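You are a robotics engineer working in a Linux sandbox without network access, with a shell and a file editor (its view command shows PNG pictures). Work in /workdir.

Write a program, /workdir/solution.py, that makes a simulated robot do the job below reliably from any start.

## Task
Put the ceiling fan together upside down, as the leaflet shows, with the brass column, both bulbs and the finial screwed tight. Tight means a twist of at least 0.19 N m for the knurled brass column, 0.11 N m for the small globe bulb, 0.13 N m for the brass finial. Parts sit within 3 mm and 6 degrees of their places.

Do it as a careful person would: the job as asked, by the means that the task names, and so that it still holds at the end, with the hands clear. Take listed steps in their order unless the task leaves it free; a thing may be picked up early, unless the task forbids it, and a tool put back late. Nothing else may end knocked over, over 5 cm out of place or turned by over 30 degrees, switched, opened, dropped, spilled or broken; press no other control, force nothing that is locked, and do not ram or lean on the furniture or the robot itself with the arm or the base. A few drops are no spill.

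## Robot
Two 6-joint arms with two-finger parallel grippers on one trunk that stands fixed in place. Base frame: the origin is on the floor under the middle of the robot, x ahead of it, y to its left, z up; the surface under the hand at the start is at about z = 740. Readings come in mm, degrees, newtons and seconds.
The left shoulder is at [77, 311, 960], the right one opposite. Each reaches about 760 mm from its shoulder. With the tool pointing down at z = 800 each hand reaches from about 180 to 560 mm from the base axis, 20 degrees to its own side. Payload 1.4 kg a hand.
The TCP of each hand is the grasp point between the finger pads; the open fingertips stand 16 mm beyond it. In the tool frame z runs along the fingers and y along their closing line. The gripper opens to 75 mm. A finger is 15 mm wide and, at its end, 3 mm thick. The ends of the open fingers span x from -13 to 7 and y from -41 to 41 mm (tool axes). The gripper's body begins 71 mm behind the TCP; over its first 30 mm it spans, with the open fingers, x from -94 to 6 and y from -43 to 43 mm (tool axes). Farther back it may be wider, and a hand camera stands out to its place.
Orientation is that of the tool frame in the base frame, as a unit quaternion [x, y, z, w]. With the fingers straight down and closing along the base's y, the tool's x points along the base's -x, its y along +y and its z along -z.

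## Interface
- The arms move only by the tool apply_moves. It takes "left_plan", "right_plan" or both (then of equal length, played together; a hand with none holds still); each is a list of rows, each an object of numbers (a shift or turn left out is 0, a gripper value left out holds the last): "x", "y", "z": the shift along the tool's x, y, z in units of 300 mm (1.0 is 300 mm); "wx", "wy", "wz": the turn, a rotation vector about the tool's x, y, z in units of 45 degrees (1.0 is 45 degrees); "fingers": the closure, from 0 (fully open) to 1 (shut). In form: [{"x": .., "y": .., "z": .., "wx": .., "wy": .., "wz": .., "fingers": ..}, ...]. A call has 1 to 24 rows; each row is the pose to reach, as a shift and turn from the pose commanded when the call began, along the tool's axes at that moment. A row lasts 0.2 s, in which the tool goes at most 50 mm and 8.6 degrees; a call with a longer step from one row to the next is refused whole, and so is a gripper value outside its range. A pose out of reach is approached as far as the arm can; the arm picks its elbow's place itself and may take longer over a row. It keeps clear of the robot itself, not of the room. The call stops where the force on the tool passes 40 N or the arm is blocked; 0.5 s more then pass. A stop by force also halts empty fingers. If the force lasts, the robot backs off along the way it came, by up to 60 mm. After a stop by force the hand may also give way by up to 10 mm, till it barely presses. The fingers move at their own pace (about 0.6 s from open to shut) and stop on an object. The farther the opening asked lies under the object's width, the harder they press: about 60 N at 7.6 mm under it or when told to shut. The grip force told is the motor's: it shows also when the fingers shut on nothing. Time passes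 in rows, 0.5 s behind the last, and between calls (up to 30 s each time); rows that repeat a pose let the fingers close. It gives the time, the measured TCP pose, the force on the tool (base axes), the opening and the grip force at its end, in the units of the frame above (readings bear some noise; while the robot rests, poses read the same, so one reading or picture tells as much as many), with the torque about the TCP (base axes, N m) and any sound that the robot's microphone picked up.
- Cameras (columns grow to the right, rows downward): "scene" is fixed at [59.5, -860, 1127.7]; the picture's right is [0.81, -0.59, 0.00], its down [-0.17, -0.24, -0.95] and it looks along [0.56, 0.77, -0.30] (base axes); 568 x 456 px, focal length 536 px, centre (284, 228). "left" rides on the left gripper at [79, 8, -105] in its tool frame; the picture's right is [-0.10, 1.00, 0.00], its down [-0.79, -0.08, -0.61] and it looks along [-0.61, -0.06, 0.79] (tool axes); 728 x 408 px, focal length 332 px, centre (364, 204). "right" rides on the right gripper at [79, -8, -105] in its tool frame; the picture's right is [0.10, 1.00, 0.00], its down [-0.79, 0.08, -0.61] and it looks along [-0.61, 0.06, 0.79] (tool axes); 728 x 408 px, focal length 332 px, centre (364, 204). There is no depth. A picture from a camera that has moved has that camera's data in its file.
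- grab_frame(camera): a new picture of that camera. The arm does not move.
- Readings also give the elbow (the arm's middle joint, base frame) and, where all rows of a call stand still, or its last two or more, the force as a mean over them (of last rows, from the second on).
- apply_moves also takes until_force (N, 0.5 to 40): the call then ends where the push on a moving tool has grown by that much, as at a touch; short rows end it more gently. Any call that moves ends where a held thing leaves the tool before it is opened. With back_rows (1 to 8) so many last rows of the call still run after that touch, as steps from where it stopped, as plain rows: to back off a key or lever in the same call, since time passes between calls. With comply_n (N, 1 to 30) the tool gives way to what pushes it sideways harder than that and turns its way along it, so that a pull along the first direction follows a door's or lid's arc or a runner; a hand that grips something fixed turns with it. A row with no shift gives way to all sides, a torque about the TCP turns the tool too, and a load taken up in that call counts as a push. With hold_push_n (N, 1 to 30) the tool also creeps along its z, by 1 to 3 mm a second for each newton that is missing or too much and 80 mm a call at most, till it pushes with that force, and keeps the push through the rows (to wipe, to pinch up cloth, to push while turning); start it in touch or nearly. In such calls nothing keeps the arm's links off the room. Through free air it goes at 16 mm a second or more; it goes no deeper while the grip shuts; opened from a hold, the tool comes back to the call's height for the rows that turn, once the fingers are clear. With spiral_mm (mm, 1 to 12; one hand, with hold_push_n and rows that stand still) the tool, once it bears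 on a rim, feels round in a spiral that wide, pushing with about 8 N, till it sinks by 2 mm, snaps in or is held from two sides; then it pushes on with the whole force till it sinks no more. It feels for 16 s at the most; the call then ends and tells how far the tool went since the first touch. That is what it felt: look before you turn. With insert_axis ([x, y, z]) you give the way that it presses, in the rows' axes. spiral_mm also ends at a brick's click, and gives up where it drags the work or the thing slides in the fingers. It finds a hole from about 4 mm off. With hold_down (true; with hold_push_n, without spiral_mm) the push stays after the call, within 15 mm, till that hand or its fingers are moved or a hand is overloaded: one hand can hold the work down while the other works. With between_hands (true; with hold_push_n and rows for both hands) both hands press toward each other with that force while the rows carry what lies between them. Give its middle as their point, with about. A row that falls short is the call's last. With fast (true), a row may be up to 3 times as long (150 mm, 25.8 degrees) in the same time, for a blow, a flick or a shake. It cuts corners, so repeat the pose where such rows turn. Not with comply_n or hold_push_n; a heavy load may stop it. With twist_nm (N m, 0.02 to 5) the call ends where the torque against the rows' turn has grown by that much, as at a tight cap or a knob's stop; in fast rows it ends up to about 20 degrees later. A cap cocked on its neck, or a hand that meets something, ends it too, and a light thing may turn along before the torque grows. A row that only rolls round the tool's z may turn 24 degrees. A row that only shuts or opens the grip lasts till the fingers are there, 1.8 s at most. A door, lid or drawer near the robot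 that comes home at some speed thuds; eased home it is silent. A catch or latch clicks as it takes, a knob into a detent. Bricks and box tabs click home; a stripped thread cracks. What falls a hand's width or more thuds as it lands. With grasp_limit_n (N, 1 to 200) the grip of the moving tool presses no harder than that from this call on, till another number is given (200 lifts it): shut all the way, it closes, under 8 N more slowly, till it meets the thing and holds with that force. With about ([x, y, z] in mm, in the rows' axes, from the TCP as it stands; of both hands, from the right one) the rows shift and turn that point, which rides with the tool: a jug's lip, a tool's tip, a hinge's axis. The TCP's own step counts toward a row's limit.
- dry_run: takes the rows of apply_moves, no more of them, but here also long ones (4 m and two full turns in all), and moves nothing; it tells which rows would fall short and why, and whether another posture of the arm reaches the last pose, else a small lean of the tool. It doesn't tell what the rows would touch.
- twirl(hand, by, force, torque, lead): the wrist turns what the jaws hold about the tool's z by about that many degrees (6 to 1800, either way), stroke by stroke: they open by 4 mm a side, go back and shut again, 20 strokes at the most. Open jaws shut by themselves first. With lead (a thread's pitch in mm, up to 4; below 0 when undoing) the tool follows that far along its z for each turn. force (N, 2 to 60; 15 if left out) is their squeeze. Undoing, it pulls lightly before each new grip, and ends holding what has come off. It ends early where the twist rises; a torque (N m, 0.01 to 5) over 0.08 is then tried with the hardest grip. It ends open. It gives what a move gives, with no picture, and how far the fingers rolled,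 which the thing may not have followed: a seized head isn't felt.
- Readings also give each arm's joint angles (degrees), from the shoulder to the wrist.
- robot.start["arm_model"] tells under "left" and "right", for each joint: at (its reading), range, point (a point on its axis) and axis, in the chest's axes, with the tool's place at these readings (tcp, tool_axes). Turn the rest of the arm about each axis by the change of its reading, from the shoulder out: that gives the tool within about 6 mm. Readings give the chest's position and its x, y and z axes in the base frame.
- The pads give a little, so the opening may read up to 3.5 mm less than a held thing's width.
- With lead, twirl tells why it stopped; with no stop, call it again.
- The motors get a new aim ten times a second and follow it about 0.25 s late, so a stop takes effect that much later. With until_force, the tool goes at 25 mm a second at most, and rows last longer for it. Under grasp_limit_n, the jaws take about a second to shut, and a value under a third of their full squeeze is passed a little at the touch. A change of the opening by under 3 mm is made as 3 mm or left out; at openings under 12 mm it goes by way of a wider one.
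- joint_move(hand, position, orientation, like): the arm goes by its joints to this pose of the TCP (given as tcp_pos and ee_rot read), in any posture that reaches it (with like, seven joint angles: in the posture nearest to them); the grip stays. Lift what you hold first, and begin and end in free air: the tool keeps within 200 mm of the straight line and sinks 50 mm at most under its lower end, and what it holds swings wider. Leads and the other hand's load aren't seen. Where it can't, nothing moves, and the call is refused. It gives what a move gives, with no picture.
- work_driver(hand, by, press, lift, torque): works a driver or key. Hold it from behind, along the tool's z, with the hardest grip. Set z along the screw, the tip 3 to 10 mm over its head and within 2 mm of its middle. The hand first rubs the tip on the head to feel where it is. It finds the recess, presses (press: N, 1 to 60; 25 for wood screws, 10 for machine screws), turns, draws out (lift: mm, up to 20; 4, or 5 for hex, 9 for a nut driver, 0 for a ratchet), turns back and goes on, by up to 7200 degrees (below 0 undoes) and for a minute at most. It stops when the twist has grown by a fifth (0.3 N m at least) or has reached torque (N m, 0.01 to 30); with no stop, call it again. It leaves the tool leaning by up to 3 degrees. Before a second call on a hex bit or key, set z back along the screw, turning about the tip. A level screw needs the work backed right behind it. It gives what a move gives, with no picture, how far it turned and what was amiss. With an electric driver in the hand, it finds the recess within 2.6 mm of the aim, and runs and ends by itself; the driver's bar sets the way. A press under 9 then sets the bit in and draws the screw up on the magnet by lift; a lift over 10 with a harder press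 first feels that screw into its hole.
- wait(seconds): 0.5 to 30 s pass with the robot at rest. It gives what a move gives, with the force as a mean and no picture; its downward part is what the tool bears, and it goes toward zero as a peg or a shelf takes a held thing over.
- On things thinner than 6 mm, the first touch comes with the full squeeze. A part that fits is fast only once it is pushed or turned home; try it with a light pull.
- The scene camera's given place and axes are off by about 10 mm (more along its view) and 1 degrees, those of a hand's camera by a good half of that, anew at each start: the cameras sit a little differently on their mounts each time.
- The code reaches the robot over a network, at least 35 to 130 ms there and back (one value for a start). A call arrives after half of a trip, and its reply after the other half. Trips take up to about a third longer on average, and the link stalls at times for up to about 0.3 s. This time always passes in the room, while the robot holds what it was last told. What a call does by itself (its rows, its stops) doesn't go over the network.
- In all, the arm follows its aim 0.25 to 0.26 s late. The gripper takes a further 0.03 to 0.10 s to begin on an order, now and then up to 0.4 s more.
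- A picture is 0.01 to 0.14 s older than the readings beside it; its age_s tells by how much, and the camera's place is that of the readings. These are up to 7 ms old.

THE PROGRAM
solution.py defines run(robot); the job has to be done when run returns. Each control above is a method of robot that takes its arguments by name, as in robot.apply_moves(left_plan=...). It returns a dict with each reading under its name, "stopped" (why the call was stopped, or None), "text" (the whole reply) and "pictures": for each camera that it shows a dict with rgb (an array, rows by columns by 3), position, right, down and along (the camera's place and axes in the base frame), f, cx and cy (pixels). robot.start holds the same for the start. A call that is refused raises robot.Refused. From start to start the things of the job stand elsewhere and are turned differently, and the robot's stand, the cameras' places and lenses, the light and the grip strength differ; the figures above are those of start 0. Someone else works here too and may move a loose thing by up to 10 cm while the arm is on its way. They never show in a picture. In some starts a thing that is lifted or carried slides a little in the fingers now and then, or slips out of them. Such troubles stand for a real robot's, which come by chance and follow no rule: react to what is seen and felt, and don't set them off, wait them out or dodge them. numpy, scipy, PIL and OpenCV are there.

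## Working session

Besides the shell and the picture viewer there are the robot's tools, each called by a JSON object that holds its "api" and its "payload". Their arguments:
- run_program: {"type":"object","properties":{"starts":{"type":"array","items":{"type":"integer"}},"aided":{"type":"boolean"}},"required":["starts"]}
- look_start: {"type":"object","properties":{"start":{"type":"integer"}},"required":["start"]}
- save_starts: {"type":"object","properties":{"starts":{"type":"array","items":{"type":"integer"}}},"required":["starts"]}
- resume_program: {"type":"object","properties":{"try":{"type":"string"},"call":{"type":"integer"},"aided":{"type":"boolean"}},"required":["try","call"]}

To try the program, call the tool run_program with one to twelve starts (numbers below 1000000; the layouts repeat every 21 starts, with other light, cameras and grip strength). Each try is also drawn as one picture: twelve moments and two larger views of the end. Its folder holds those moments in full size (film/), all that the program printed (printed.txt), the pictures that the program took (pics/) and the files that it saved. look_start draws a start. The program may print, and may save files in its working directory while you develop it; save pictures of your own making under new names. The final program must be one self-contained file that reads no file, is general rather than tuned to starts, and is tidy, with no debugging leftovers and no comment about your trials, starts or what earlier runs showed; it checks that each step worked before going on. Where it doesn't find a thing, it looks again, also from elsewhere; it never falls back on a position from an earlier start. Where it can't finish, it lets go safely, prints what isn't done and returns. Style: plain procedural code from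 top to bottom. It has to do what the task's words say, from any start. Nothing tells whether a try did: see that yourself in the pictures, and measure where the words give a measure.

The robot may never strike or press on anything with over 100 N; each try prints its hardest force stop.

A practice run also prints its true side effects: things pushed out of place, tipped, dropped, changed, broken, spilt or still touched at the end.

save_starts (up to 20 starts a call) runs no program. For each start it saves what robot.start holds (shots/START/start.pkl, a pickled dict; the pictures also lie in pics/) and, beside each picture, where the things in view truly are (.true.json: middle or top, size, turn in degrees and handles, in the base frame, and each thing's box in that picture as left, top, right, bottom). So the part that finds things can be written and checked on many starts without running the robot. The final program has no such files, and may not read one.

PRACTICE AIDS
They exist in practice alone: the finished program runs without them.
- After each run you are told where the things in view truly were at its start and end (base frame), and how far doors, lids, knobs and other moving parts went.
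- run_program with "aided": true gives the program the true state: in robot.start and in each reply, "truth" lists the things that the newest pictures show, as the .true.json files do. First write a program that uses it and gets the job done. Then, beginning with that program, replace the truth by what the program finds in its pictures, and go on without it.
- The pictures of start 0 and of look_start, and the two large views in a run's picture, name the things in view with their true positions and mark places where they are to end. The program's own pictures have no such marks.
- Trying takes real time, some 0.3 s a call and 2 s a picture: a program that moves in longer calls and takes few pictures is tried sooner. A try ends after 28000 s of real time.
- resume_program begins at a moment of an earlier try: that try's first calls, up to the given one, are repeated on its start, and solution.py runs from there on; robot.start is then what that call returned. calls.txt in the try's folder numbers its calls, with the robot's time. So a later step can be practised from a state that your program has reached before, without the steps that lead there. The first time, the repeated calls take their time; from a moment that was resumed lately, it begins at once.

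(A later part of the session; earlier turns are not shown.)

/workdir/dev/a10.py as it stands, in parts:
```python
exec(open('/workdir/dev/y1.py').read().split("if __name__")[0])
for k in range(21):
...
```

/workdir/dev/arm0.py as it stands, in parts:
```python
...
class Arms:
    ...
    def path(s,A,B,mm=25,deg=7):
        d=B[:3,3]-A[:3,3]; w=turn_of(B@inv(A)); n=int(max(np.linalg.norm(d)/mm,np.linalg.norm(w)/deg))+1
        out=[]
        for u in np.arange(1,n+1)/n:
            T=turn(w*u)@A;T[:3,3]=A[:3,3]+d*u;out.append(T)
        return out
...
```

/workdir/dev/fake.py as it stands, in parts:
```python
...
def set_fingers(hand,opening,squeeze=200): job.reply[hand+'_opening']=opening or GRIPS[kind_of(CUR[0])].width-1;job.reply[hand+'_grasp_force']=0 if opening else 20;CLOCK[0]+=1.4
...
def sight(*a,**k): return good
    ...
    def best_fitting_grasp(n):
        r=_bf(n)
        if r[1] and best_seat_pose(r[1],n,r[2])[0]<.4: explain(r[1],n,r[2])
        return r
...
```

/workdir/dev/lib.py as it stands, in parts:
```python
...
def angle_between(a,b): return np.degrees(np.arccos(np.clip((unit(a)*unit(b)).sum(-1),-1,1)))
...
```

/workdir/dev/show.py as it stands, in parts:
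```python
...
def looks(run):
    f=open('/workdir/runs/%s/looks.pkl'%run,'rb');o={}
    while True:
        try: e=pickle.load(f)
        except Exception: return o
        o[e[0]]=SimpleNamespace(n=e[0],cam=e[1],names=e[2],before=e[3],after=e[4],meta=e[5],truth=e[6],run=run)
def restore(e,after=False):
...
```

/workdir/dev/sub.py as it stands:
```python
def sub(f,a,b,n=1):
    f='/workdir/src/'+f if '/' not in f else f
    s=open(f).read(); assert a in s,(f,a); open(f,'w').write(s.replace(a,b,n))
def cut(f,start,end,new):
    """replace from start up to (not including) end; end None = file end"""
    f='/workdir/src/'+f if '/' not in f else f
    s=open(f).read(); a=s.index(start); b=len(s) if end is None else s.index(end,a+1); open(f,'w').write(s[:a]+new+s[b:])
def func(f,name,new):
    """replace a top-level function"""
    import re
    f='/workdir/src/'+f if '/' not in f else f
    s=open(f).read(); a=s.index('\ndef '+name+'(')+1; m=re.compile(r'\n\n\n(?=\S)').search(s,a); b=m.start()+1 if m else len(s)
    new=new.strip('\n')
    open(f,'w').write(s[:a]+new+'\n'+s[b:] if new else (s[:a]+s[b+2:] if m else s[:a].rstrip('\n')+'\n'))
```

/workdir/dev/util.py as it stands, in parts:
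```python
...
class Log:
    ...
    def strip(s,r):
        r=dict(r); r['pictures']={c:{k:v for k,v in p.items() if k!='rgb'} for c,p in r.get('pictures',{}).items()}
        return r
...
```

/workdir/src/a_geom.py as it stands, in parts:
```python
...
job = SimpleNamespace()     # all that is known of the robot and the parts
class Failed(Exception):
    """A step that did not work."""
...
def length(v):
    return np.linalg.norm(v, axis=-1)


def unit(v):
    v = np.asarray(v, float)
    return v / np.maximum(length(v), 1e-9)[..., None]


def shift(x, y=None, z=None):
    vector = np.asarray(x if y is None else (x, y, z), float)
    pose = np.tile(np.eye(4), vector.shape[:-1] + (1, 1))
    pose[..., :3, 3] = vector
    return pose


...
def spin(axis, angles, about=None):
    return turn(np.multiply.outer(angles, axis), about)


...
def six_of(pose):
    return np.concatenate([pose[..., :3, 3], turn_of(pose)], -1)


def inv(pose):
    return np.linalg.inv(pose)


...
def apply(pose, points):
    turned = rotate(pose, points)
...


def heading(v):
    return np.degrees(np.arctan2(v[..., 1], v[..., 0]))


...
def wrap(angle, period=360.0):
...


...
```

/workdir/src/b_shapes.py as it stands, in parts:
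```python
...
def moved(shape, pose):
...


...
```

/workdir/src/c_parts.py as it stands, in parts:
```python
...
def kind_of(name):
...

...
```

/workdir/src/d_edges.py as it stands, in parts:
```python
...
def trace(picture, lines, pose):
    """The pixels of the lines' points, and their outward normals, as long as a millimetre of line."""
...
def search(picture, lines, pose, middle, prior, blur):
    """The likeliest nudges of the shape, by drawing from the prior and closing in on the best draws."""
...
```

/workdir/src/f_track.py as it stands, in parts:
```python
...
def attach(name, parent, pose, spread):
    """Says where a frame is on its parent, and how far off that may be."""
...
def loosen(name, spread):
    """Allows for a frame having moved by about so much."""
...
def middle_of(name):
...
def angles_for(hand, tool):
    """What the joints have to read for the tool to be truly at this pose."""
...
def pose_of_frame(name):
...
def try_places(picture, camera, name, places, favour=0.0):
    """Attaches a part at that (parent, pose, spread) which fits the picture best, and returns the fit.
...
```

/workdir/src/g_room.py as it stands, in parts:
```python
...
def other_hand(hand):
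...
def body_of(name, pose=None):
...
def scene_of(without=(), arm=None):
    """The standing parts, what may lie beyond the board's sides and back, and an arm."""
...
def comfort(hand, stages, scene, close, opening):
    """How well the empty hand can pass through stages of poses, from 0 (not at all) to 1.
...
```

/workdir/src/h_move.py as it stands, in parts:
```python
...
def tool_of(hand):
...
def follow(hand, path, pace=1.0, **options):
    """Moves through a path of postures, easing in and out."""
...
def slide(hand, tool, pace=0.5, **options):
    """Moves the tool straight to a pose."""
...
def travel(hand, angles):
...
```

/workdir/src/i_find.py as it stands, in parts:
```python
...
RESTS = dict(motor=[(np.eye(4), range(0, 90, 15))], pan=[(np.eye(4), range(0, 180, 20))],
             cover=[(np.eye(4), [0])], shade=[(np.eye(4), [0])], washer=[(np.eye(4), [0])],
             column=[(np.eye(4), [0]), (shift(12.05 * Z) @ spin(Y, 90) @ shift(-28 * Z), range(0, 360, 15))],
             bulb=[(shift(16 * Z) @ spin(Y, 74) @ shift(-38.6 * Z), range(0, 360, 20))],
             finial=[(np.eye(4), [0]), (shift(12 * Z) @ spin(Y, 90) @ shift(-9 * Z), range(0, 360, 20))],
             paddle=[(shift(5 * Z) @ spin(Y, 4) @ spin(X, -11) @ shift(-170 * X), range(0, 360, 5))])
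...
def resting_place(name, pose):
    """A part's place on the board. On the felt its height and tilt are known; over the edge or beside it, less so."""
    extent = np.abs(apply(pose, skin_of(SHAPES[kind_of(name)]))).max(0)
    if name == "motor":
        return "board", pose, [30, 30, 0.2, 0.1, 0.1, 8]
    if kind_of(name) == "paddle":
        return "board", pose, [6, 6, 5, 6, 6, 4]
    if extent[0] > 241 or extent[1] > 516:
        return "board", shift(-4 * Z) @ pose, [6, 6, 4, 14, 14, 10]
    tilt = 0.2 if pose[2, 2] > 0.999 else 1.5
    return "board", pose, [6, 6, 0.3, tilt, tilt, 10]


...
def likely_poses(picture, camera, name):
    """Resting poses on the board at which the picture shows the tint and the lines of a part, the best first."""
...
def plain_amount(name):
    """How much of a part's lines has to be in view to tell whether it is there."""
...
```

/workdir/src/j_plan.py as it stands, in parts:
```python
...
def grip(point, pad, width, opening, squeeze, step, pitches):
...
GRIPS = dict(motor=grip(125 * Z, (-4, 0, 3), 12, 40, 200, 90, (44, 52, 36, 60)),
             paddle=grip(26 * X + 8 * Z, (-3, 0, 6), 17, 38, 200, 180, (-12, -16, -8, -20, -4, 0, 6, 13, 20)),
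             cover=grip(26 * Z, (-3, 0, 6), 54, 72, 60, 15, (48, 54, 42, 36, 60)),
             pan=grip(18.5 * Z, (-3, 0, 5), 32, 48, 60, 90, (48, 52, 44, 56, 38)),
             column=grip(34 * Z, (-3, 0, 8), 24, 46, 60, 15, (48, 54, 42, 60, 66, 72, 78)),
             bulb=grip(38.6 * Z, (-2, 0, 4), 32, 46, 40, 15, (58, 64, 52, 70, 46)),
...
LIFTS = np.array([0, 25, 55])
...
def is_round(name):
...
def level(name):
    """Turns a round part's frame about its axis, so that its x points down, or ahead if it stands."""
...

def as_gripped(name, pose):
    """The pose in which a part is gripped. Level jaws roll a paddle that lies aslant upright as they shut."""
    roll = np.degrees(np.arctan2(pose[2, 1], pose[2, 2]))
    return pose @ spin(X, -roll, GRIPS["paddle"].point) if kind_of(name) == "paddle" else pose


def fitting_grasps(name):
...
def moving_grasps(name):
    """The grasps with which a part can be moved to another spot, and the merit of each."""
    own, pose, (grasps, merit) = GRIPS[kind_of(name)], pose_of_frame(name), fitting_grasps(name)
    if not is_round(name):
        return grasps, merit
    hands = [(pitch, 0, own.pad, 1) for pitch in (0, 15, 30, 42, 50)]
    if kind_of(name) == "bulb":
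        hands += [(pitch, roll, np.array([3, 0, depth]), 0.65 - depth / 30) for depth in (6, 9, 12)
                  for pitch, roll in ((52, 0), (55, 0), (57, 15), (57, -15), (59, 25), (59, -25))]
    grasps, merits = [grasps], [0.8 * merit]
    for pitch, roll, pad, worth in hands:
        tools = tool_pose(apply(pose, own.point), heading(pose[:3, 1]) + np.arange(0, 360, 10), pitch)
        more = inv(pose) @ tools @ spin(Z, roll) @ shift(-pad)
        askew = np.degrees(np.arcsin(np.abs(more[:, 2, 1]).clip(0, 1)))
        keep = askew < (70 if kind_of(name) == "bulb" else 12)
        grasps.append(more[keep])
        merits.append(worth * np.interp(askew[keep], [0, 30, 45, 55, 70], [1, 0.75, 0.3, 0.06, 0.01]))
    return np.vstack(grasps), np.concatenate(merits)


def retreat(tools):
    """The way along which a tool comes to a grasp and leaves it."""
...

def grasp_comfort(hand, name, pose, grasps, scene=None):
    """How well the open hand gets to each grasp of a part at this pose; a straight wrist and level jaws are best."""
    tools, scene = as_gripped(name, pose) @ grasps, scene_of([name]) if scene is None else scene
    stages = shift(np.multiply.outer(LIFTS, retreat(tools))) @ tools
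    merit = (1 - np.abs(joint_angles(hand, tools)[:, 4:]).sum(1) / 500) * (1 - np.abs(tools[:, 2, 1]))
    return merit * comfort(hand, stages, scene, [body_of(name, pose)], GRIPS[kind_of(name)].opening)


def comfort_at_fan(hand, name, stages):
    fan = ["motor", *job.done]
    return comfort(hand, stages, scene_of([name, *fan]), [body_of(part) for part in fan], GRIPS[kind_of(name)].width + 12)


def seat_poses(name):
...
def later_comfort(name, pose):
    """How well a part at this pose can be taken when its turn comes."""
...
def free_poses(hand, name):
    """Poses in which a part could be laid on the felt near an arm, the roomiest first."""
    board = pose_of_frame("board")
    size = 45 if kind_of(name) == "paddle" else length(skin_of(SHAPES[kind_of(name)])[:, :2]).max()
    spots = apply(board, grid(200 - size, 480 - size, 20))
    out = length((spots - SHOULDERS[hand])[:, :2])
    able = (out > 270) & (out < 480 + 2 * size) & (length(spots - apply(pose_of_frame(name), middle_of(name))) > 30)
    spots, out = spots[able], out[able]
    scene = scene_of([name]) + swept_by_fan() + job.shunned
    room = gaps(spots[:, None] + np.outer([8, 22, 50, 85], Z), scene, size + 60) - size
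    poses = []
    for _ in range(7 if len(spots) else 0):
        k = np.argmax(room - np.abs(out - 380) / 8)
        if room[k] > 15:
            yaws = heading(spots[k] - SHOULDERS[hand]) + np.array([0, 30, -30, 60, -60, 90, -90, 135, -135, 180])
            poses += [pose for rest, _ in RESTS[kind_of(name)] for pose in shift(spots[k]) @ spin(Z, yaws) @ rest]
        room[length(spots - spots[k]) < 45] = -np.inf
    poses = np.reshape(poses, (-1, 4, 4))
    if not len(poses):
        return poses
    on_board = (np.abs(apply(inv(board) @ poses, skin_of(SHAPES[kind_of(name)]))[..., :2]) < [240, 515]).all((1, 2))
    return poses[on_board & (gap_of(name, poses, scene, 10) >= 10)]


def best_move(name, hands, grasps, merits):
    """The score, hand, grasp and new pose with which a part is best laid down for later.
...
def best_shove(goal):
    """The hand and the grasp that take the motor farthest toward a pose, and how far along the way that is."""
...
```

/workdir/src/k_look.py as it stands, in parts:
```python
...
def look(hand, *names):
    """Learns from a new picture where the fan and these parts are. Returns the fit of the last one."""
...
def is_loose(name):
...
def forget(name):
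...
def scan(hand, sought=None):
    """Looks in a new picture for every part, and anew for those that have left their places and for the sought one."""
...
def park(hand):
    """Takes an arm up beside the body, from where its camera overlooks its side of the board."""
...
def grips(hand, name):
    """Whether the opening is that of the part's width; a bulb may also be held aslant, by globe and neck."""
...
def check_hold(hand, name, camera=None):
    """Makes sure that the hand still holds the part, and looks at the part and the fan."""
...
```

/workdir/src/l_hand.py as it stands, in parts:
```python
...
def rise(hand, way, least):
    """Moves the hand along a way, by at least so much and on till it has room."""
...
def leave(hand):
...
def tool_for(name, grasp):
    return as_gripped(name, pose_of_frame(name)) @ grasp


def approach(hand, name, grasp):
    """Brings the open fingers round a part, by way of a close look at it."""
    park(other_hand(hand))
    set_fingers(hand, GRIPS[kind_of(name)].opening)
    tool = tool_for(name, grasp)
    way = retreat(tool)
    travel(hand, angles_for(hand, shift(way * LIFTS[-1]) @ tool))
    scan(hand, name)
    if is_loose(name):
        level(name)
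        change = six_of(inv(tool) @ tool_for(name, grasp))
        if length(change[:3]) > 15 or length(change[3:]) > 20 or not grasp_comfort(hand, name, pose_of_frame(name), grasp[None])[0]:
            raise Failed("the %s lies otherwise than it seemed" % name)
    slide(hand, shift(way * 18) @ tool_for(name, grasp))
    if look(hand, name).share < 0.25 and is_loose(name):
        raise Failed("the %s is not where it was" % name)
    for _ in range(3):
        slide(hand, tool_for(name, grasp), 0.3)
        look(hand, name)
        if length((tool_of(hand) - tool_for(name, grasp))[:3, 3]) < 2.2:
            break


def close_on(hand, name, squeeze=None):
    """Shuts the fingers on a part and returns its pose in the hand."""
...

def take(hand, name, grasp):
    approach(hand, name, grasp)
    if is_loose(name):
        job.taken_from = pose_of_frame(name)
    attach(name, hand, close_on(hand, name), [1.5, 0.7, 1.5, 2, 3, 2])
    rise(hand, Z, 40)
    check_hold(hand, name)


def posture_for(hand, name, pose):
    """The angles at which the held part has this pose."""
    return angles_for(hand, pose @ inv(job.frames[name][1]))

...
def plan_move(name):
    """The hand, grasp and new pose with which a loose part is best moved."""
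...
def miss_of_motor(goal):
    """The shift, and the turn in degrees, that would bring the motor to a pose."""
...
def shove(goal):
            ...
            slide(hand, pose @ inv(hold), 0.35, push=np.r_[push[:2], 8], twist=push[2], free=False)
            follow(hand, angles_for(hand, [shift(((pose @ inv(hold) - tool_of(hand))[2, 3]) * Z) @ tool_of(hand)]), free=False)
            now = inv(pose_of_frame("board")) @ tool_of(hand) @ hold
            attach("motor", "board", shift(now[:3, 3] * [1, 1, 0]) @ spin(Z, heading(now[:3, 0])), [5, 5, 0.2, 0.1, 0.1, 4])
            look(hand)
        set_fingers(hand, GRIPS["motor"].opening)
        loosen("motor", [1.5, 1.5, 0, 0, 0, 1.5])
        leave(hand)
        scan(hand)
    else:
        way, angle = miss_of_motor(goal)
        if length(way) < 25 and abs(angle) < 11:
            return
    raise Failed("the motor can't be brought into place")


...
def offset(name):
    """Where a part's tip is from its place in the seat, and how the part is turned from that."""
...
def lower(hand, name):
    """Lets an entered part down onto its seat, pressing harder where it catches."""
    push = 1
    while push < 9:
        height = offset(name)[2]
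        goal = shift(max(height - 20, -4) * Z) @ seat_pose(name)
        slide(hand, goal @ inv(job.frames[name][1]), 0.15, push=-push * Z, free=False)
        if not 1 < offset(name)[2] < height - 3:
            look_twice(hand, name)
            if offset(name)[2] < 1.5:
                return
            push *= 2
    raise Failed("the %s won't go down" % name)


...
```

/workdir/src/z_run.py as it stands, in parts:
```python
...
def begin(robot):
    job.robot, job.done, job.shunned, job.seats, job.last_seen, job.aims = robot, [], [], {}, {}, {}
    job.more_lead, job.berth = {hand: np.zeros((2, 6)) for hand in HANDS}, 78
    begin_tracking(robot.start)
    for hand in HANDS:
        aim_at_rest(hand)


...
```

```bash
cd /workdir; sed -n 1,30p src/a_geom.py; cat > /tmp/e1.py <<'E'
import sys;sys.path.insert(0,'/workdir/dev')
from sub import *
# --- shove
func('l_hand.py','shove','''
def drag(hand, hold, pose, effort):
    """Pulls the gripped motor toward a pose and notes where it has got to, also if a jerk has stopped the arm."""
    way, angle = miss_of_motor(pose)
    push = effort * unit(np.r_[way, 0.8 * angle]) * [7.5, 7.5, 0.28]
    with suppress(Failed):
        slide(hand, pose @ inv(hold), 0.35, push=np.r_[push[:2], 8], twist=push[2], free=False)
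    with suppress(Failed):
        follow(hand, angles_for(hand, [shift((pose @ inv(hold) - tool_of(hand))[2, 3] * Z) @ tool_of(hand)]), free=False)
    now = inv(pose_of_frame("board")) @ tool_of(hand) @ hold
    attach("motor", "board", shift(now[:3, 3] * [1, 1, 0]) @ spin(Z, heading(now[:3, 0])), [5, 5, 0.2, 0.1, 0.1, 4])
    look(hand)


def shove(goal):
    """Slides and turns the motor to a pose by its spindle, taking some of its weight."""
    for tries in range(4):
        way, angle = miss_of_motor(goal)
        if length(way) < 12 + 4 * tries and abs(angle) < 5 + 1.5 * tries:
            return
        hand, grasp, pose = best_shove(goal)
        if hand is None:
            break
        approach(hand, "motor", grasp)
        hold = close_on(hand, "motor")
        for effort in (0.9, 1, 1.2, 1.4):
            way, angle = miss_of_motor(pose)
            if length(way) < 9 and abs(angle) < 4 or not grips(hand, "motor"):
                break
            drag(hand, hold, pose, effort)
        set_fingers(hand, GRIPS["motor"].opening)
        loosen("motor", [1.5, 1.5, 0, 0, 0, 1.5])
        leave(hand)
        scan(hand, "motor")
    else:
        way, angle = miss_of_motor(goal)
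        if length(way) < 25 and abs(angle) < 11:
            return
    raise Failed("the motor can't be brought into place")
''')
func('l_hand.py','approach','''
def approach(hand, name, grasp):
    """Brings the open fingers round a part, by way of a close look at it."""
    park(other_hand(hand))
    set_fingers(hand, GRIPS[kind_of(name)].opening)
    tool = tool_for(name, grasp)
    way = retreat(tool)
    travel(hand, angles_for(hand, shift(way * LIFTS[-1]) @ tool))
    scan(hand, name)
    if is_loose(name):
        level(name)
        moved_by, turned_by = length(six_of(inv(tool) @ tool_for(name, grasp)).reshape(2, 3))
        able = moved_by < 3 and turned_by < 6 or grasp_comfort(hand, name, pose_of_frame(name), grasp[None])[0]
        if moved_by > 15 or turned_by > 20 or not able:
            raise Failed("the %s lies otherwise than it seemed" % name)
    for back, pace in [(18, 0.5)] + 3 * [(0, 0.3)]:
        slide(hand, shift(way * back) @ tool_for(name, grasp), pace)
        seen = look(hand, name)
        if is_loose(name) and seen.share < 0.22 and seen.amount > plain_amount(name):
            raise Failed("the %s is not where it was" % name)
        if length((tool_of(hand) - tool_for(name, grasp))[:3, 3]) < 2.2:
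            break
''')
func('l_hand.py','take','''
def take(hand, name, grasp):
    """Picks a part up. The grasp counts as missed till it has worked."""
    job.missed.append(tool_for(name, grasp))
    approach(hand, name, grasp)
    if is_loose(name):
        job.taken_from = pose_of_frame(name)
    attach(name, hand, close_on(hand, name), [1.5, 0.7, 1.5, 2, 3, 2])
    job.missed.pop()
    rise(hand, Z, 40)
    check_hold(hand, name)
''')
sub('l_hand.py','''                return
            push *= 2
''','''                return
            if offset(name)[2] > height - 3:
                push *= 2
''')
sub('z_run.py','''    job.more_lead, job.berth = {hand: np.zeros((2, 6)) for hand in HANDS}, 78''','''    job.more_lead, job.berth, job.missed = {hand: np.zeros((2, 6)) for hand in HANDS}, 78, []''')
sub('j_plan.py','grip(26 * X + 8 * Z','grip(32 * X + 8 * Z')
func('j_plan.py','as_gripped','''
def as_gripped(name, pose):
    """The pose in which a part is gripped. As they shut, the jaws can roll a paddle that lies aslant a little way."""
    roll = np.clip(np.degrees(np.arctan2(pose[2, 1], pose[2, 2])), -11, 11)
    return pose @ spin(X, -roll, GRIPS["paddle"].point) if kind_of(name) == "paddle" else pose
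''')
func('j_plan.py','grasp_comfort','''
def grasp_comfort(hand, name, pose, grasps, scene=None):
    """How well the open hand gets to each grasp of a part at this pose.

    A straight wrist, a bent elbow and level jaws are best, and a grasp that has not been missed before.
    """
    tools, scene = as_gripped(name, pose) @ grasps, scene_of([name]) if scene is None else scene
    stages, angles = shift(np.multiply.outer(LIFTS, retreat(tools))) @ tools, angles_for(hand, tools)
    merit = (1 - np.abs(angles[:, 4:]).sum(1) / 500) * ((angles[:, 2] - 25) / 13).clip(0, 1) ** 2 * (1 - np.abs(tools[:, 2, 1]))
    for missed in job.missed:
        merit[length(six_of(inv(missed) @ tools)) < 9] *= 0.3
    return merit * comfort(hand, stages, scene, [body_of(name, pose)], GRIPS[kind_of(name)].opening)
''')
sub('j_plan.py','for pitch, roll in ((52, 0), (55, 0), (57, 15), (57, -15), (59, 25), (59, -25))]','for pitch, roll in ((52, 0), (55, 0), (57, 15), (57, -15), (59, 25), (59, -25), (61, 32), (61, -32))]')
sub('j_plan.py','for rest, _ in RESTS[kind_of(name)] for pose','for rest, _ in RESTS[kind_of(name)][:2] for pose')
sub('i_find.py','''             finial=[(np.eye(4), [0]), (shift(12 * Z) @ spin(Y, 90) @ shift(-9 * Z), range(0, 360, 20))],''','''             finial=[(np.eye(4), [0]), (shift(12 * Z) @ spin(Y, 90) @ shift(-9 * Z), range(0, 360, 20)),
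                     (shift(12.95 * Z) @ spin(Y, 118) @ shift(-9 * Z), range(0, 360, 20))],''')
func('k_look.py','seek','''
def turned_about(name, pose):
    """Other poses in which a part may rest with its middle where this pose has it."""
    if name == "motor":
        return pose @ spin(Z, [-40, -20, 20, 40])
    if not is_round(name):
        return []
    turned = np.vstack([spin(Z, list(headings)) @ rest for rest, headings in RESTS[kind_of(name)]])
    return shift(apply(pose - turned, middle_of(name)) * [1, 1, 0]) @ turned


def seek(picture, camera, name):
    """Finds a loose part again, whether or not it has been moved. One that is gone is forgotten."""
    pose, kept = job.frames[name][1], job.cov.copy()
    spread = resting_place(name, pose)[2]
    places = [("board", pose, spread)] + [resting_place(name, other) for other in turned_about(name, pose)]
    seen = try_places(picture, camera, name, places, favour=0.13)
    if seen.share < 0.65:
        places = [(*job.frames[name], spread)]
        places += [resting_place(name, other) for other in likely_poses(picture, camera, name)
                   if length(apply(other - pose, middle_of(name))) < 140]
        seen = try_places(picture, camera, name, places, favour=0.13)
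    if sight(picture, camera, name, 0.35).share < 0.35 and seen.amount > plain_amount(name):
        job.frames[name] = ("board", pose)
        forget(name)
''')
E
python /tmp/e1.py; grep -n "def apply" -A6 src/a_geom.py; grep -n "def six_of" -A6 src/a_geom.py; grep -n "def length" -A3 src/a_geom.py
```

```text
from functools import lru_cache
from types import SimpleNamespace

import cv2
import numpy as np
from scipy.linalg import block_diag
from scipy.sparse.csgraph import dijkstra
from scipy.spatial import ConvexHull
from scipy.spatial.transform import Rotation

X, Y, Z = np.eye(3)
job = SimpleNamespace()     # all that is known of the robot and the parts


class Failed(Exception):
    """A step that did not work."""


# ---------------------------------------------------------------- geometry
# Poses are 4 x 4 matrices, or stacks of them; lengths are in mm and angles in degrees.

def length(v):
    return np.linalg.norm(v, axis=-1)


def unit(v):
    v = np.asarray(v, float)
    return v / np.maximum(length(v), 1e-9)[..., None]


72:def apply(pose, points):
73-    turned = rotate(pose, points)
74-    return turned + (pose[..., :3, 3] if np.ndim(points) == 1 else pose[..., None, :3, 3])
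75-
76-
77-def heading(v):
78-    return np.degrees(np.arctan2(v[..., 1], v[..., 0]))
60:def six_of(pose):
61-    return np.concatenate([pose[..., :3, 3], turn_of(pose)], -1)
62-
63-
64-def inv(pose):
65-    return np.linalg.inv(pose)
66-
22:def length(v):
23-    return np.linalg.norm(v, axis=-1)
24-
25-
```

```bash
cd /workdir; cat > /tmp/e2.py <<'E'
import sys;sys.path.insert(0,'/workdir/dev')
from sub import *
sub('a_geom.py','from functools import lru_cache','from contextlib import suppress\nfrom functools import lru_cache')
sub('l_hand.py','''        scan(hand, "motor")
''','''        scan(hand)
''')
func('k_look.py','turned_about','''
def turned_about(name, pose):
    """Other poses in which a part may rest with its middle where this pose has it."""
    if not is_round(name):
        return pose @ spin(Z, [-40, -20, 20, 40]) if name == "motor" else []
    turned = np.vstack([spin(Z, list(headings)) @ rest for rest, headings in RESTS[kind_of(name)]])
    return shift(apply(pose - turned, middle_of(name)) * [1, 1, 0]) @ turned
''')
func('k_look.py','seek','''
def seek(picture, camera, name):
    """Finds a loose part again, whether or not it has been moved. One that is gone is forgotten."""
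    pose, kept = job.frames[name][1], job.cov.copy()
    spread = resting_place(name, pose)[2]
    places = [("board", pose, spread)] + [resting_place(name, other) for other in turned_about(name, pose)]
    seen = try_places(picture, camera, name, places, favour=0.13)
    if name == "motor":
        if sight(picture, camera, name, 0.5).share < 0.5:
            job.frames[name], job.cov = ("board", pose), kept
        return
    if seen.share < 0.65:
        places = [(*job.frames[name], spread)]
        places += [resting_place(name, other) for other in likely_poses(picture, camera, name)
                   if length(apply(other - pose, middle_of(name))) < 140]
        seen = try_places(picture, camera, name, places, favour=0.13)
    if sight(picture, camera, name, 0.35).share < 0.35 and seen.amount > plain_amount(name):
        job.frames[name] = ("board", pose)
        forget(name)
''')
sub('i_find.py','pose, [30, 30, 0.2, 0.1, 0.1, 8]','pose, [40, 40, 0.2, 0.1, 0.1, 9]')
E
python /tmp/e2.py; cat dev/lib.py | head -30; grep -n "job.berth\|job.shunned" dev/*.py | head -20
```

```text
import glob,json,pickle,sys,os,time
for _f in sorted(glob.glob('/workdir/src/*.py')): exec(compile(open(_f).read(),_f,'exec'))
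def angle_between(a,b): return np.degrees(np.arccos(np.clip((unit(a)*unit(b)).sum(-1),-1,1)))
np.set_printoptions(precision=2,suppress=True,linewidth=200)
from mont import mont
from util import Log
def rawpic(path):
    j=json.load(open(path[:-4]+'.json')); j['rgb']=cv2.imread(path)[...,::-1]; return j
def loadpic(path):
    j=rawpic(path); p=prepare(j); p['path']=path; p['raw']=j['rgb']; return p
def readlog(d):
    f=open(d+'/log.pkl','rb');o=[]
    while True:
        try:o.append(pickle.load(f))
        except Exception: return o
def shot_truth(k):
    T={}
    for c in ('scene','left','right'):
        for t in json.load(open(f'/workdir/shots/{k}/pics/000_{c}.true.json'))['things']:
            if all(u['centre']!=t['centre'] for u in T.setdefault(t['name'],[])): T[t['name']].append(t)
    return T
def plot(panels,cols=3,W=420,H=300,out='/workdir/v/m.png'):
    """panels: list of (title,[(x,y,bgr,line)])"""
    ims=[]
    for title,series in panels:
        im=np.full((H,W,3),255,np.uint8);xs=np.concatenate([s[0] for s in series]);ys=np.concatenate([s[1] for s in series])
        lo=np.array([xs.min(),ys.min()]);hi=np.array([xs.max(),ys.max()]);sp=(hi-lo)+1e-9;lo=lo-.05*sp;sp=sp*1.1
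        f=lambda x,y:(int((x-lo[0])/sp[0]*(W-1)),int(H-1-(y-lo[1])/sp[1]*(H-1)))
        for a in (0,1):
            st=10**np.floor(np.log10(sp[a]/3));st*=1 if sp[a]/st<9 else 2 if sp[a]/st<18 else 5
dev/b1.py:2:put=setup(int(sys.argv[1]),0);job.last_seen={};job.shunned=[]
dev/fake.py:82:    _s=sight;t0=time.time();OUT.clear();CLOCK[0]=0;setup(k,k+int(sys.argv[2]));job.last_seen={};job.shunned=[]
dev/p4.py:3:    setup(k,0);job.last_seen={};job.shunned=[]
dev/show.py:12:    job.cov=job.cov.astype(float);job.berth=getattr(job,"berth",78)
dev/smoke.py:7:    job.shunned=[];lib.picture_from=lambda h:p;t=time.time();scan(e.cam);print(n,e.cam,'%.1fs'%(time.time()-t),[x for x in NAMES if x not in job.frames])
dev/y1.py:16:    job.done=[];job.seats={};job.berth=78;job.shunned=[]
```

```bash
cd /workdir; sed -i 's/job.berth=getattr(job,"berth",78)/job.berth=getattr(job,"berth",78);job.missed=getattr(job,"missed",[])/' dev/show.py; sed -i 's/job.berth=78;job.shunned=\[\]/job.berth=78;job.shunned=[];job.missed=[]/' dev/y1.py; cat > dev/a13.py <<'E'
from show import *
import re
for run in sys.argv[1:]:
    T=open('/workdir/runs/%s/trace.txt'%run).read().split('\n');L=looks(run);name=None;out=[];N=0;t0=time.time()
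    for i,l in enumerate(T):
        m=re.search(r'> take (\w+) ([a-z]+(?: \d)?) \[',l)
        if m: name=m[2]
        if '> shove' in l: name='motor'
        if '> put_in' in l: name=None
        m=re.search(r'#(\d+) [LR]',l)
        if m and name:
            e=L[int(m[1])];p=restore(e,False)
            if name in job.frames and is_loose(name):
                N+=1
                if name!='motor':
                    for k in ['motor','board']: sight(p,e.cam,k)
                b=job.frames[name][1];seek(p,e.cam,name);old=e.after['frames'].get(name,(0,None))[1];new=job.frames.get(name,(0,None))[1]
                ax=2 if is_round(name) else 0
                d=lambda T:'gone' if T is None else '%s h%.0f t%.0f'%(apply(T,middle_of(name))[:2].round(),heading(T[:3,ax]) if T[2,ax]<.99 else 0,angle_between(T[:3,2],Z))
                if (old is None)!=(new is None) or old is not None and (length(apply(old-new,middle_of(name)))>3 or angle_between(old[:3,ax],new[:3,ax])>7):
                    res=next((x for x in T[i:i+12] if 'close_on' in x or 'FAILED' in x),'')
                    print(run[-3:],e.n,name,'before',d(b),'old',d(old),'new',d(new),'|',res.strip()[7:60],flush=True)
            name=None
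    print(run,N,'%.0fs'%(time.time()-t0),flush=True)
E
cd dev; (timeout 570 python a13.py 018_start94 018_start101 018_start84 018_start85 018_start88 018_start89 > /tmp/a.txt 2>&1) & timeout 570 python a13.py 018_start98 018_start104 018_start90 018_start93 018_start96 018_start97 > /tmp/b.txt 2>&1; wait; cat /tmp/a.txt /tmp/b.txt | cut -c1-220
```

```text
t94 16 bulb 1 before [-135. -168.] h151 t74 old [-134. -167.] h179 t73 new [-135. -168.] h158 t74 | AILED in take : the bulb 1 lies otherwise than it see
t94 25 bulb 1 before [-135. -169.] h159 t74 old [-135. -167.] h-173 t73 new [-135. -168.] h159 t74 | FAILED in take : the bulb 1 lies otherwise than it se
018_start94 6 10s
101 16 bulb 1 before [125. -59.] h-144 t74 old [125. -60.] h-162 t73 new [124. -59.] h-144 t74 |  close_on F[-2.4 -1.1 0] M[-0.03 -0.01 -0.02] o29.4 g
101 311 finial before [-165. -272.] h0 t0 old [-166. -269.] h-137 t90 new [-165. -274.] h19 t118 |   FAILED in take : the finial lies otherwise than it 
101 314 finial before [-164. -273.] h0 t0 old [-167. -270.] h-136 t90 new [-166. -275.] h19 t119 |   FAILED in take : the finial lies otherwise than it 
101 317 finial before [-167. -274.] h-162 t89 old [-166. -274.] h-155 t88 new [-165. -273.] h18 t118 |   = close_on F[-0.7 -0.2 0.3] M[0 0 0.02] o22.7 g40 [
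101 324 finial before [-109. -328.] h-65 t90 old [-108. -327.] h110 t87 new [-108. -326.] h107 t117 |   FAILED in take : the finial lies otherwise than it 
101 327 finial before [-108. -327.] h110 t87 old [-108. -326.] h-156 t87 new [-108. -326.] h107 t118 |   FAILED in take : the finial lies otherwise than it 
101 330 finial before [-107. -326.] h-156 t87 old [-107. -326.] h126 t84 new [-108. -326.] h107 t117 |   FAILED in take : the finial lies otherwise than it 
018_start101 26 30s
t84 160 paddle 4 before [-123.  546.] h-35 t12 old [-121.  547.] h-35 t4 new [-118.  541.] h-34 t15 |  = close_on F[-0.7 -0.5 -0.3] M[0 0.04 0.05] o17.3 g6
018_start84 27 24s
t85 57 bulb 2 before [-155. -225.] h-135 t73 old [-155. -228.] h167 t72 new [-156. -225.] h-133 t73 | FAILED in take : the bulb 2 lies otherwise than it se
018_start85 28 26s
t88 9 bulb 2 before [ 196. -228.] h-126 t74 old [ 196. -227.] h-127 t74 new [ 195. -227.] h-140 t74 |  close_on F[0.3 -0.2 -0.1] M[0.02 0.02 0] o29.0 g32 [
t88 16 bulb 2 before [-183. -381.] h-165 t75 old [-184. -378.] h-114 t73 new [-183. -380.] h-166 t75 | AILED in take : the bulb 2 lies otherwise than it see
018_start88 32 24s
018_start89 20 15s
t98 72 bulb 1 before [132.  14.] h-135 t73 old [209. -15.] h-142 t77 new [207. -18.] h7 t76 | FAILED in take : the bulb 1 lies otherwise than it se
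018_start98 23 18s
104 335 finial before [-200. -366.] h173 t90 old [-199. -367.] h-96 t88 new [-199. -368.] h-78 t118 |   FAILED in take : the finial lies otherwise than it 
104 338 finial before [-198. -367.] h-96 t88 old [-199. -367.] h-175 t88 new [-200. -368.] h-79 t118 |   FAILED in take : the finial lies otherwise than it 
104 341 finial before [-199. -367.] h-175 t88 old [-198. -368.] h-110 t90 new [-199. -368.] h-79 t118 |   FAILED in take : the finial lies otherwise than it 
104 344 finial before [-198. -368.] h-110 t90 old [-201. -369.] h0 t0 new [-199. -368.] h-79 t118 |   FAILED in take : the finial lies otherwise than it 
104 347 finial before [-201. -369.] h0 t0 old gone new [-198. -367.] h-78 t118 |   FAILED in take : the finial is not where it was
104 354 finial before [-198. -370.] h-89 t91 old gone new [-199. -368.] h-79 t118 |   FAILED in take : the finial is not where it was
104 361 finial before [-198. -369.] h-89 t91 old gone new [-199. -368.] h-79 t118 |   FAILED in take : the finial is not where it was
104 364 finial before [-199. -366.] h174 t90 old [-198. -366.] h-96 t88 new [-199. -367.] h-78 t118 |   FAILED in take : the finial lies otherwise than it 
018_start104 29 32s
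t90 42 paddle 2 before [-121. -324.] h-0 t3 old [-121. -324.] h0 t4 new [-122. -324.] h1 t6 |  = close_on F[0.5 0.3 0.1] M[0.02 0.07 -0.03] o17.4 g
018_start90 23 21s
018_start93 23 18s
t96 55 motor before [-47.  -7.] h-38 t0 old [-47.  -7.] h-38 t0 new [-35.  -4.] h8 t0 | FAILED in shove : the motor is not where it was
t96 59 motor before [-47.  -7.] h-38 t0 old [-47.  -7.] h-38 t0 new [-36.  -4.] h8 t0 | FAILED in shove : the motor is not where it was
t96 63 motor before [-47.  -7.] h-38 t0 old [-47.  -7.] h-38 t0 new [-36.  -4.] h8 t0 | FAILED in shove : the motor is not where it was
t96 67 motor before [-47.  -7.] h-38 t0 old [-47.  -7.] h-38 t0 new [-35.  -3.] h8 t0 | FAILED in shove : the motor is not where it was
t96 71 motor before [-47.  -7.] h-38 t0 old [-47.  -7.] h-38 t0 new [-36.  -4.] h8 t0 | FAILED in shove : the motor is not where it was
018_start96 10 9s
018_start97 16 15s
```

```bash
cd /workdir/dev; cat > a14.py <<'E'
from show import *
def desc(h,T,n,g):
    a=angles_for(h,T@g);ball=apply(inv(g),GRIPS[kind_of(n)].point)
    return '%s angles %s point in tool %s askew %.0f pitch %.0f tilt %.0f'%(h,a.round(),ball.round(),np.degrees(np.arcsin(abs(g[2,1]))),angle_between((T@g)[:3,2],-Z),np.degrees(np.arcsin((T@g)[2,1])))
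for run,n in (('018_start98',56),('018_start98',59),('018_start98',65),('018_start84',23),('018_start88',10),('018_start101',17),('017_start63',17),('017_start65',10)):
    e=looks(run)[n];restore(e,True)
    b=max(('bulb 1','bulb 2'),key=lambda b:length((pose_of_frame(b)[:3,3]-SHOULDERS['right'])[:2]))
    t=time.time();level(b);G,m=moving_grasps(b);mer=[m*grasp_comfort(h,b,pose_of_frame(b),G) for h in HANDS]
    s,h,g,p=best_move(b,HANDS,G,mer)
    c=apply(pose_of_frame(b),38.6*Z)-SHOULDERS['right']
    print(run,n,'d %.0f rel %.0f'%(length(c[:2]),wrap(heading(pose_of_frame(b)[:3,2])-heading(c))),'n',(mer[1]>0).sum(),'best %.3f'%mer[1].max(),'s %.3f'%s,h and desc(h,pose_of_frame(b),b,g),'%.1fs'%(time.time()-t))
e=looks('018_start88')
n=max(k for k in e if e[k].before['reply']['t']<603);restore(e[n],True)
s,h,g=best_fitting_grasp('paddle 4');print('P4',s,h and desc(h,as_gripped('paddle 4',pose_of_frame('paddle 4')),'paddle 4',g))
h,g,p=plan_move('paddle 4');print('move',h and desc(h,as_gripped('paddle 4',pose_of_frame('paddle 4')),'paddle 4',g),h and six_of(p))
for run,n in (('018_start101',311),('018_start101',324),('018_start104',335)):
    e=looks(run)[n];p=restore(e,False)
    for k in ['motor','board']: sight(p,e.cam,k)
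    seek(p,e.cam,'finial');s,h,g=best_fitting_grasp('finial');print(run,'fit',s,h)
    h,g,p=plan_move('finial');print('  move',h and desc(h,pose_of_frame('finial'),'finial',g),h and (p[:3,3].round(),angle_between(p[:3,2],Z),later_comfort('finial',p)))
E
timeout 550 python a14.py
```

```text
018_start98 56 d 695 rel 109 n 18 best 0.003 s 0.002 right angles [ 17.  76.  47.  -1. -30. -42.] point in tool [ 3. -0. 12.] askew 46 pitch 59 tilt -21 1.1s
018_start98 59 d 696 rel 112 n 23 best 0.004 s 0.002 right angles [ 17.  78.  43.   3. -33. -44.] point in tool [ 3.  0. 12.] askew 46 pitch 59 tilt -21 1.0s
018_start98 65 d 697 rel 110 n 19 best 0.003 s 0.001 right angles [ 17.  77.  45.   1. -31. -43.] point in tool [ 3.  0. 12.] askew 46 pitch 59 tilt -21 0.7s
018_start84 23 d 697 rel 108 n 6 best 0.004 s 0.000 right angles [ 15.  80.  37.  11. -34. -51.] point in tool [ 3.  0. 12.] askew 41 pitch 59 tilt -21 0.6s
018_start88 10 d 718 rel -127 n 5 best 0.003 s 0.001 right angles [ -2.  83.  33.   6. -23. -39.] point in tool [ 3. -0. 12.] askew 21 pitch 59 tilt -21 0.7s
018_start101 17 d 655 rel 177 n 42 best 0.650 s 0.191 right angles [20. 77. 38. 26. -6. -2.] point in tool [-2.  0.  4.] askew 10 pitch 42 tilt -0 0.9s
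017_start63 17 d 700 rel 103 n 4 best 0.001 s 0.000 right angles [ 17.  79.  42.   5. -30. -47.] point in tool [ 3. -0. 12.] askew 41 pitch 59 tilt -21 0.5s
017_start65 10 d 707 rel -120 n 0 best 0.000 s 0.000 None 0.1s
P4 0.04383460653429994 left angles [30. 67. 49. 72. 10. 33.] point in tool [-3.  0.  6.] askew 0 pitch 11 tilt -11
move left angles [32. 60. 61. 62. 13. 34.] point in tool [-3.  0.  6.] askew 0 pitch 12 tilt -11 [506.01 219.66 765.86 -12.04  -3.1   68.83]
018_start101 fit 0 None
  move right angles [  6.  36. 108.  39.  -1. -10.] point in tool [-1.  0.  9.] askew 0 pitch 0 tilt 0 (array([ 434., -337.,  761.]), np.float64(89.99999999999999), np.float64(0.8686780694102736))
018_start101 fit 0 None
  move right angles [   2.   36.  108.   39.   -1. -101.] point in tool [-1.  0.  9.] askew 0 pitch 0 tilt 0 (array([ 435., -278.,  761.]), np.float64(89.99999999999999), np.float64(0.8676545049323955))
018_start104 fit 0 None
  move right angles [-23.  26. 125.  29.   1.  56.] point in tool [-1.  0.  9.] askew 0 pitch 0 tilt 0 (array([ 417., -424.,  761.]), np.float64(89.99999999999999), np.float64(0.8742806353535815))
```

```bash
cd /workdir/dev; cat > a15.py <<'E'
from show import *
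for run in sorted(os.path.basename(p) for p in glob.glob('/workdir/runs/01[78]_start*')):
    L=looks(run)
    if not L: continue
    n=max(k for k in L if L[k].before['reply']['t']<900);e=L[n];er=e.after['errors']['right']
    print(run,int(run.split('start')[1])%21,'right off',er[:6].round(1),'base',er[18:].round(1),'board',six_of(e.after['frames']['board'][1])[[0,1,5]].round(0))
E
timeout 550 python a15.py; cd ..; grep -n "plan_move bulb\|take right bulb\|FAILED\|close_on" runs/017_start65/trace.txt | head -12 | cut -c1-200
```

```text
017_start63 0 right off [-0.   0.5  0.   1.1 -3.1 -0.3] base [ 4.  -0.1  8.5] board [575.  10.   1.]
017_start65 2 right off [-0.2 -0.  -0.3 -1.6  0.7  2.9] base [-14.   -4.    4.8] board [578. -56.  -0.]
017_start66 3 right off [-0.2  0.5 -0.7  2.7 -1.2  0.5] base [-0.8 -0.7  4. ] board [576. -41.   1.]
017_start67 4 right off [ 0.2  0.3 -0.2  0.8  0.3 -0.5] base [1.5 2.6 5.9] board [580. -46.   0.]
017_start69 6 right off [ 0.6  0.2  0.2 -0.5  2.3  2.7] base [-5.1  0.3  6.2] board [529.  -1.   0.]
017_start71 8 right off [-0.2 -0.3  0.1  6.4 -0.3  3.6] base [11.4 -3.2 -1.5] board [527. -16.   1.]
017_start74 11 right off [-0.3  0.1  0.1  0.8 -0.3 -1.9] base [-7.4 -0.6  2.2] board [575. -53.  -0.]
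017_start75 12 right off [ 0.5 -0.1  0.3  4.7  2.4 -3.1] base [6.1 2.7 1.9] board [519.  -2.   1.]
017_start78 15 right off [ 0.3 -0.5  0.4 -0.5  0.7  0.7] base [-6.1 -0.9  3.4] board [528.  -1.   0.]
017_start79 16 right off [-0.4  0.6  0.   0.4 -2.8 -2.5] base [ 2.7 -1.   6.8] board [582. -45.   0.]
017_start80 17 right off [ 0.2 -0.5  0.6 -2.9  1.2 -3.5] base [-0.9  1.6  4.2] board [545.  -3.  -0.]
017_start83 20 right off [-0.2 -0.2 -0.1 -0.4 -0.1  0.8] base [-0.8 -1.   3.1] board [535. -12.  -1.]
018_start101 17 right off [ 0.4 -0.5 -0.1 -3.   1.1 -3.6] base [-0.5  0.9  0.2  0.2 -0.3] board [547.  -1.   0.]
018_start104 20 right off [-0.1  0.5  0.1 -0.6 -0.4  0.6] base [-0.4 -1.4 -0.1  0.  -1. ] board [536. -10.  -1.]
018_start84 0 right off [-0.   0.3  0.2  1.  -3.1 -0.5] base [ 4.5 -0.7 -0.9 -0.2 -1. ] board [580.  10.   1.]
018_start85 1 right off [ 0.5 -0.2  0.   0.4  0.8  2. ] base [-3.4 -2.  -2.3  0.1 -0.6] board [578. -44.  -0.]
018_start88 4 right off [ 0.2  0.1  0.5  0.9  0.3 -0.4] base [ 0.8  2.5 -1.6 -0.1 -0.8] board [583. -47.   0.]
018_start89 5 right off [-0.8  0.4  0.2  2.6 -2.3  0.5] base [ 3.4 -3.2 -4.1  0.  -1.4] board [577. -47.   0.]
018_start90 6 right off [ 0.6  0.3  0.1 -0.5  2.2  2.4] base [-5.2  0.1 -0.4  0.1 -1. ] board [531.  -0.  -0.]
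018_start93 9 right off [ 0.1  0.1  0.7 -1.6  0.6  0.4] base [ 0.4 -1.4  0.2 -0.  -0.9] board [591. -53.  -0.]
018_start94 10 right off [-0.4  0.  -0.   0.5 -0.8 -1.5] base [ 7.2 -0.6 -1.4 -0.1 -0.7] board [590. -38.   1.]
018_start96 12 right off [ 0.3  0.5 -0.   4.7  2.1 -3.1] base [ 5.1  1.5 -5.1 -0.2 -1. ] board [524.  -4.   1.]
018_start97 13 right off [-0.3 -0.2  0.2  1.7 -1.4  0.1] base [-0.2 -3.4 -1.8 -0.2 -0.7] board [576. -51.   0.]
018_start98 14 right off [ 0.3  0.2  0.6  2.3  1.3 -1.5] base [-0.9 -0.9 -3.1 -0.2 -1. ] board [576. -54.  -0.]
17:  54.4  = close_on F[0.1 -0.3 0] M[0 0.03 0] o23.2 g60 [19.8 0 32.8 -14.3 -137.3 5.4] motor[565 -50 835] y-90 t0 column[395 -5 799] y-90 t0
23:  73.0 = plan_move bulb 1 None -> 
24:  73.0 = plan_move bulb 2 right -> [398 -282 756 59 56 -79]
25:  73.0 > take right bulb 2 [-3 -1 41 -128 37 -96]
29:  91.1  = close_on F[-0.6 -0.1 0.7] M[0.01 0.01 0.01] o31.3 g36 [-35.8 17.6 15 129.1 -37 96.4] motor[565 -50 835] y-90 t0 bulb[481 -172 761] y9 t74 bulb[729 -37 761] y50 t74
41: 123.3  = close_on F[-0.5 -0.5 0.1] M[0.02 -0.02 -0.01] o32.9 g28 [3.1 0 20.8 56.3 -155.5 -7.7] motor[565 -50 835] y-90 t0 washer[345 -117 753] y-82 t0
54: 157.3  = close_on F[0 -0.2 0] M[-0.04 -0.07 -0.01] o11.9 g60 [81.1 -0.2 92.4 0.2 -136 -0.2] motor[565 -50 835] y-90 t0
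71: 197.7   = close_on F[-2.1 0.5 0] M[0.01 0 -0.01] o17.3 g60 [22 0.2 18.7 -0.2 172.7 -1] motor[486 -2 835] y-134 t0 paddle[507 400 764] y0 t3 paddle[507 275 764] y0 t3 paddle[507 -375 764] y0 t3 pad
106: 246.8  FAILED in lower : the paddle 2 won't go down
118: 285.9  FAILED in shove : the motor is not where it was
126: 303.5  FAILED in shove : the motor is not where it was
134: 319.3  FAILED in shove : the motor is not where it was
```

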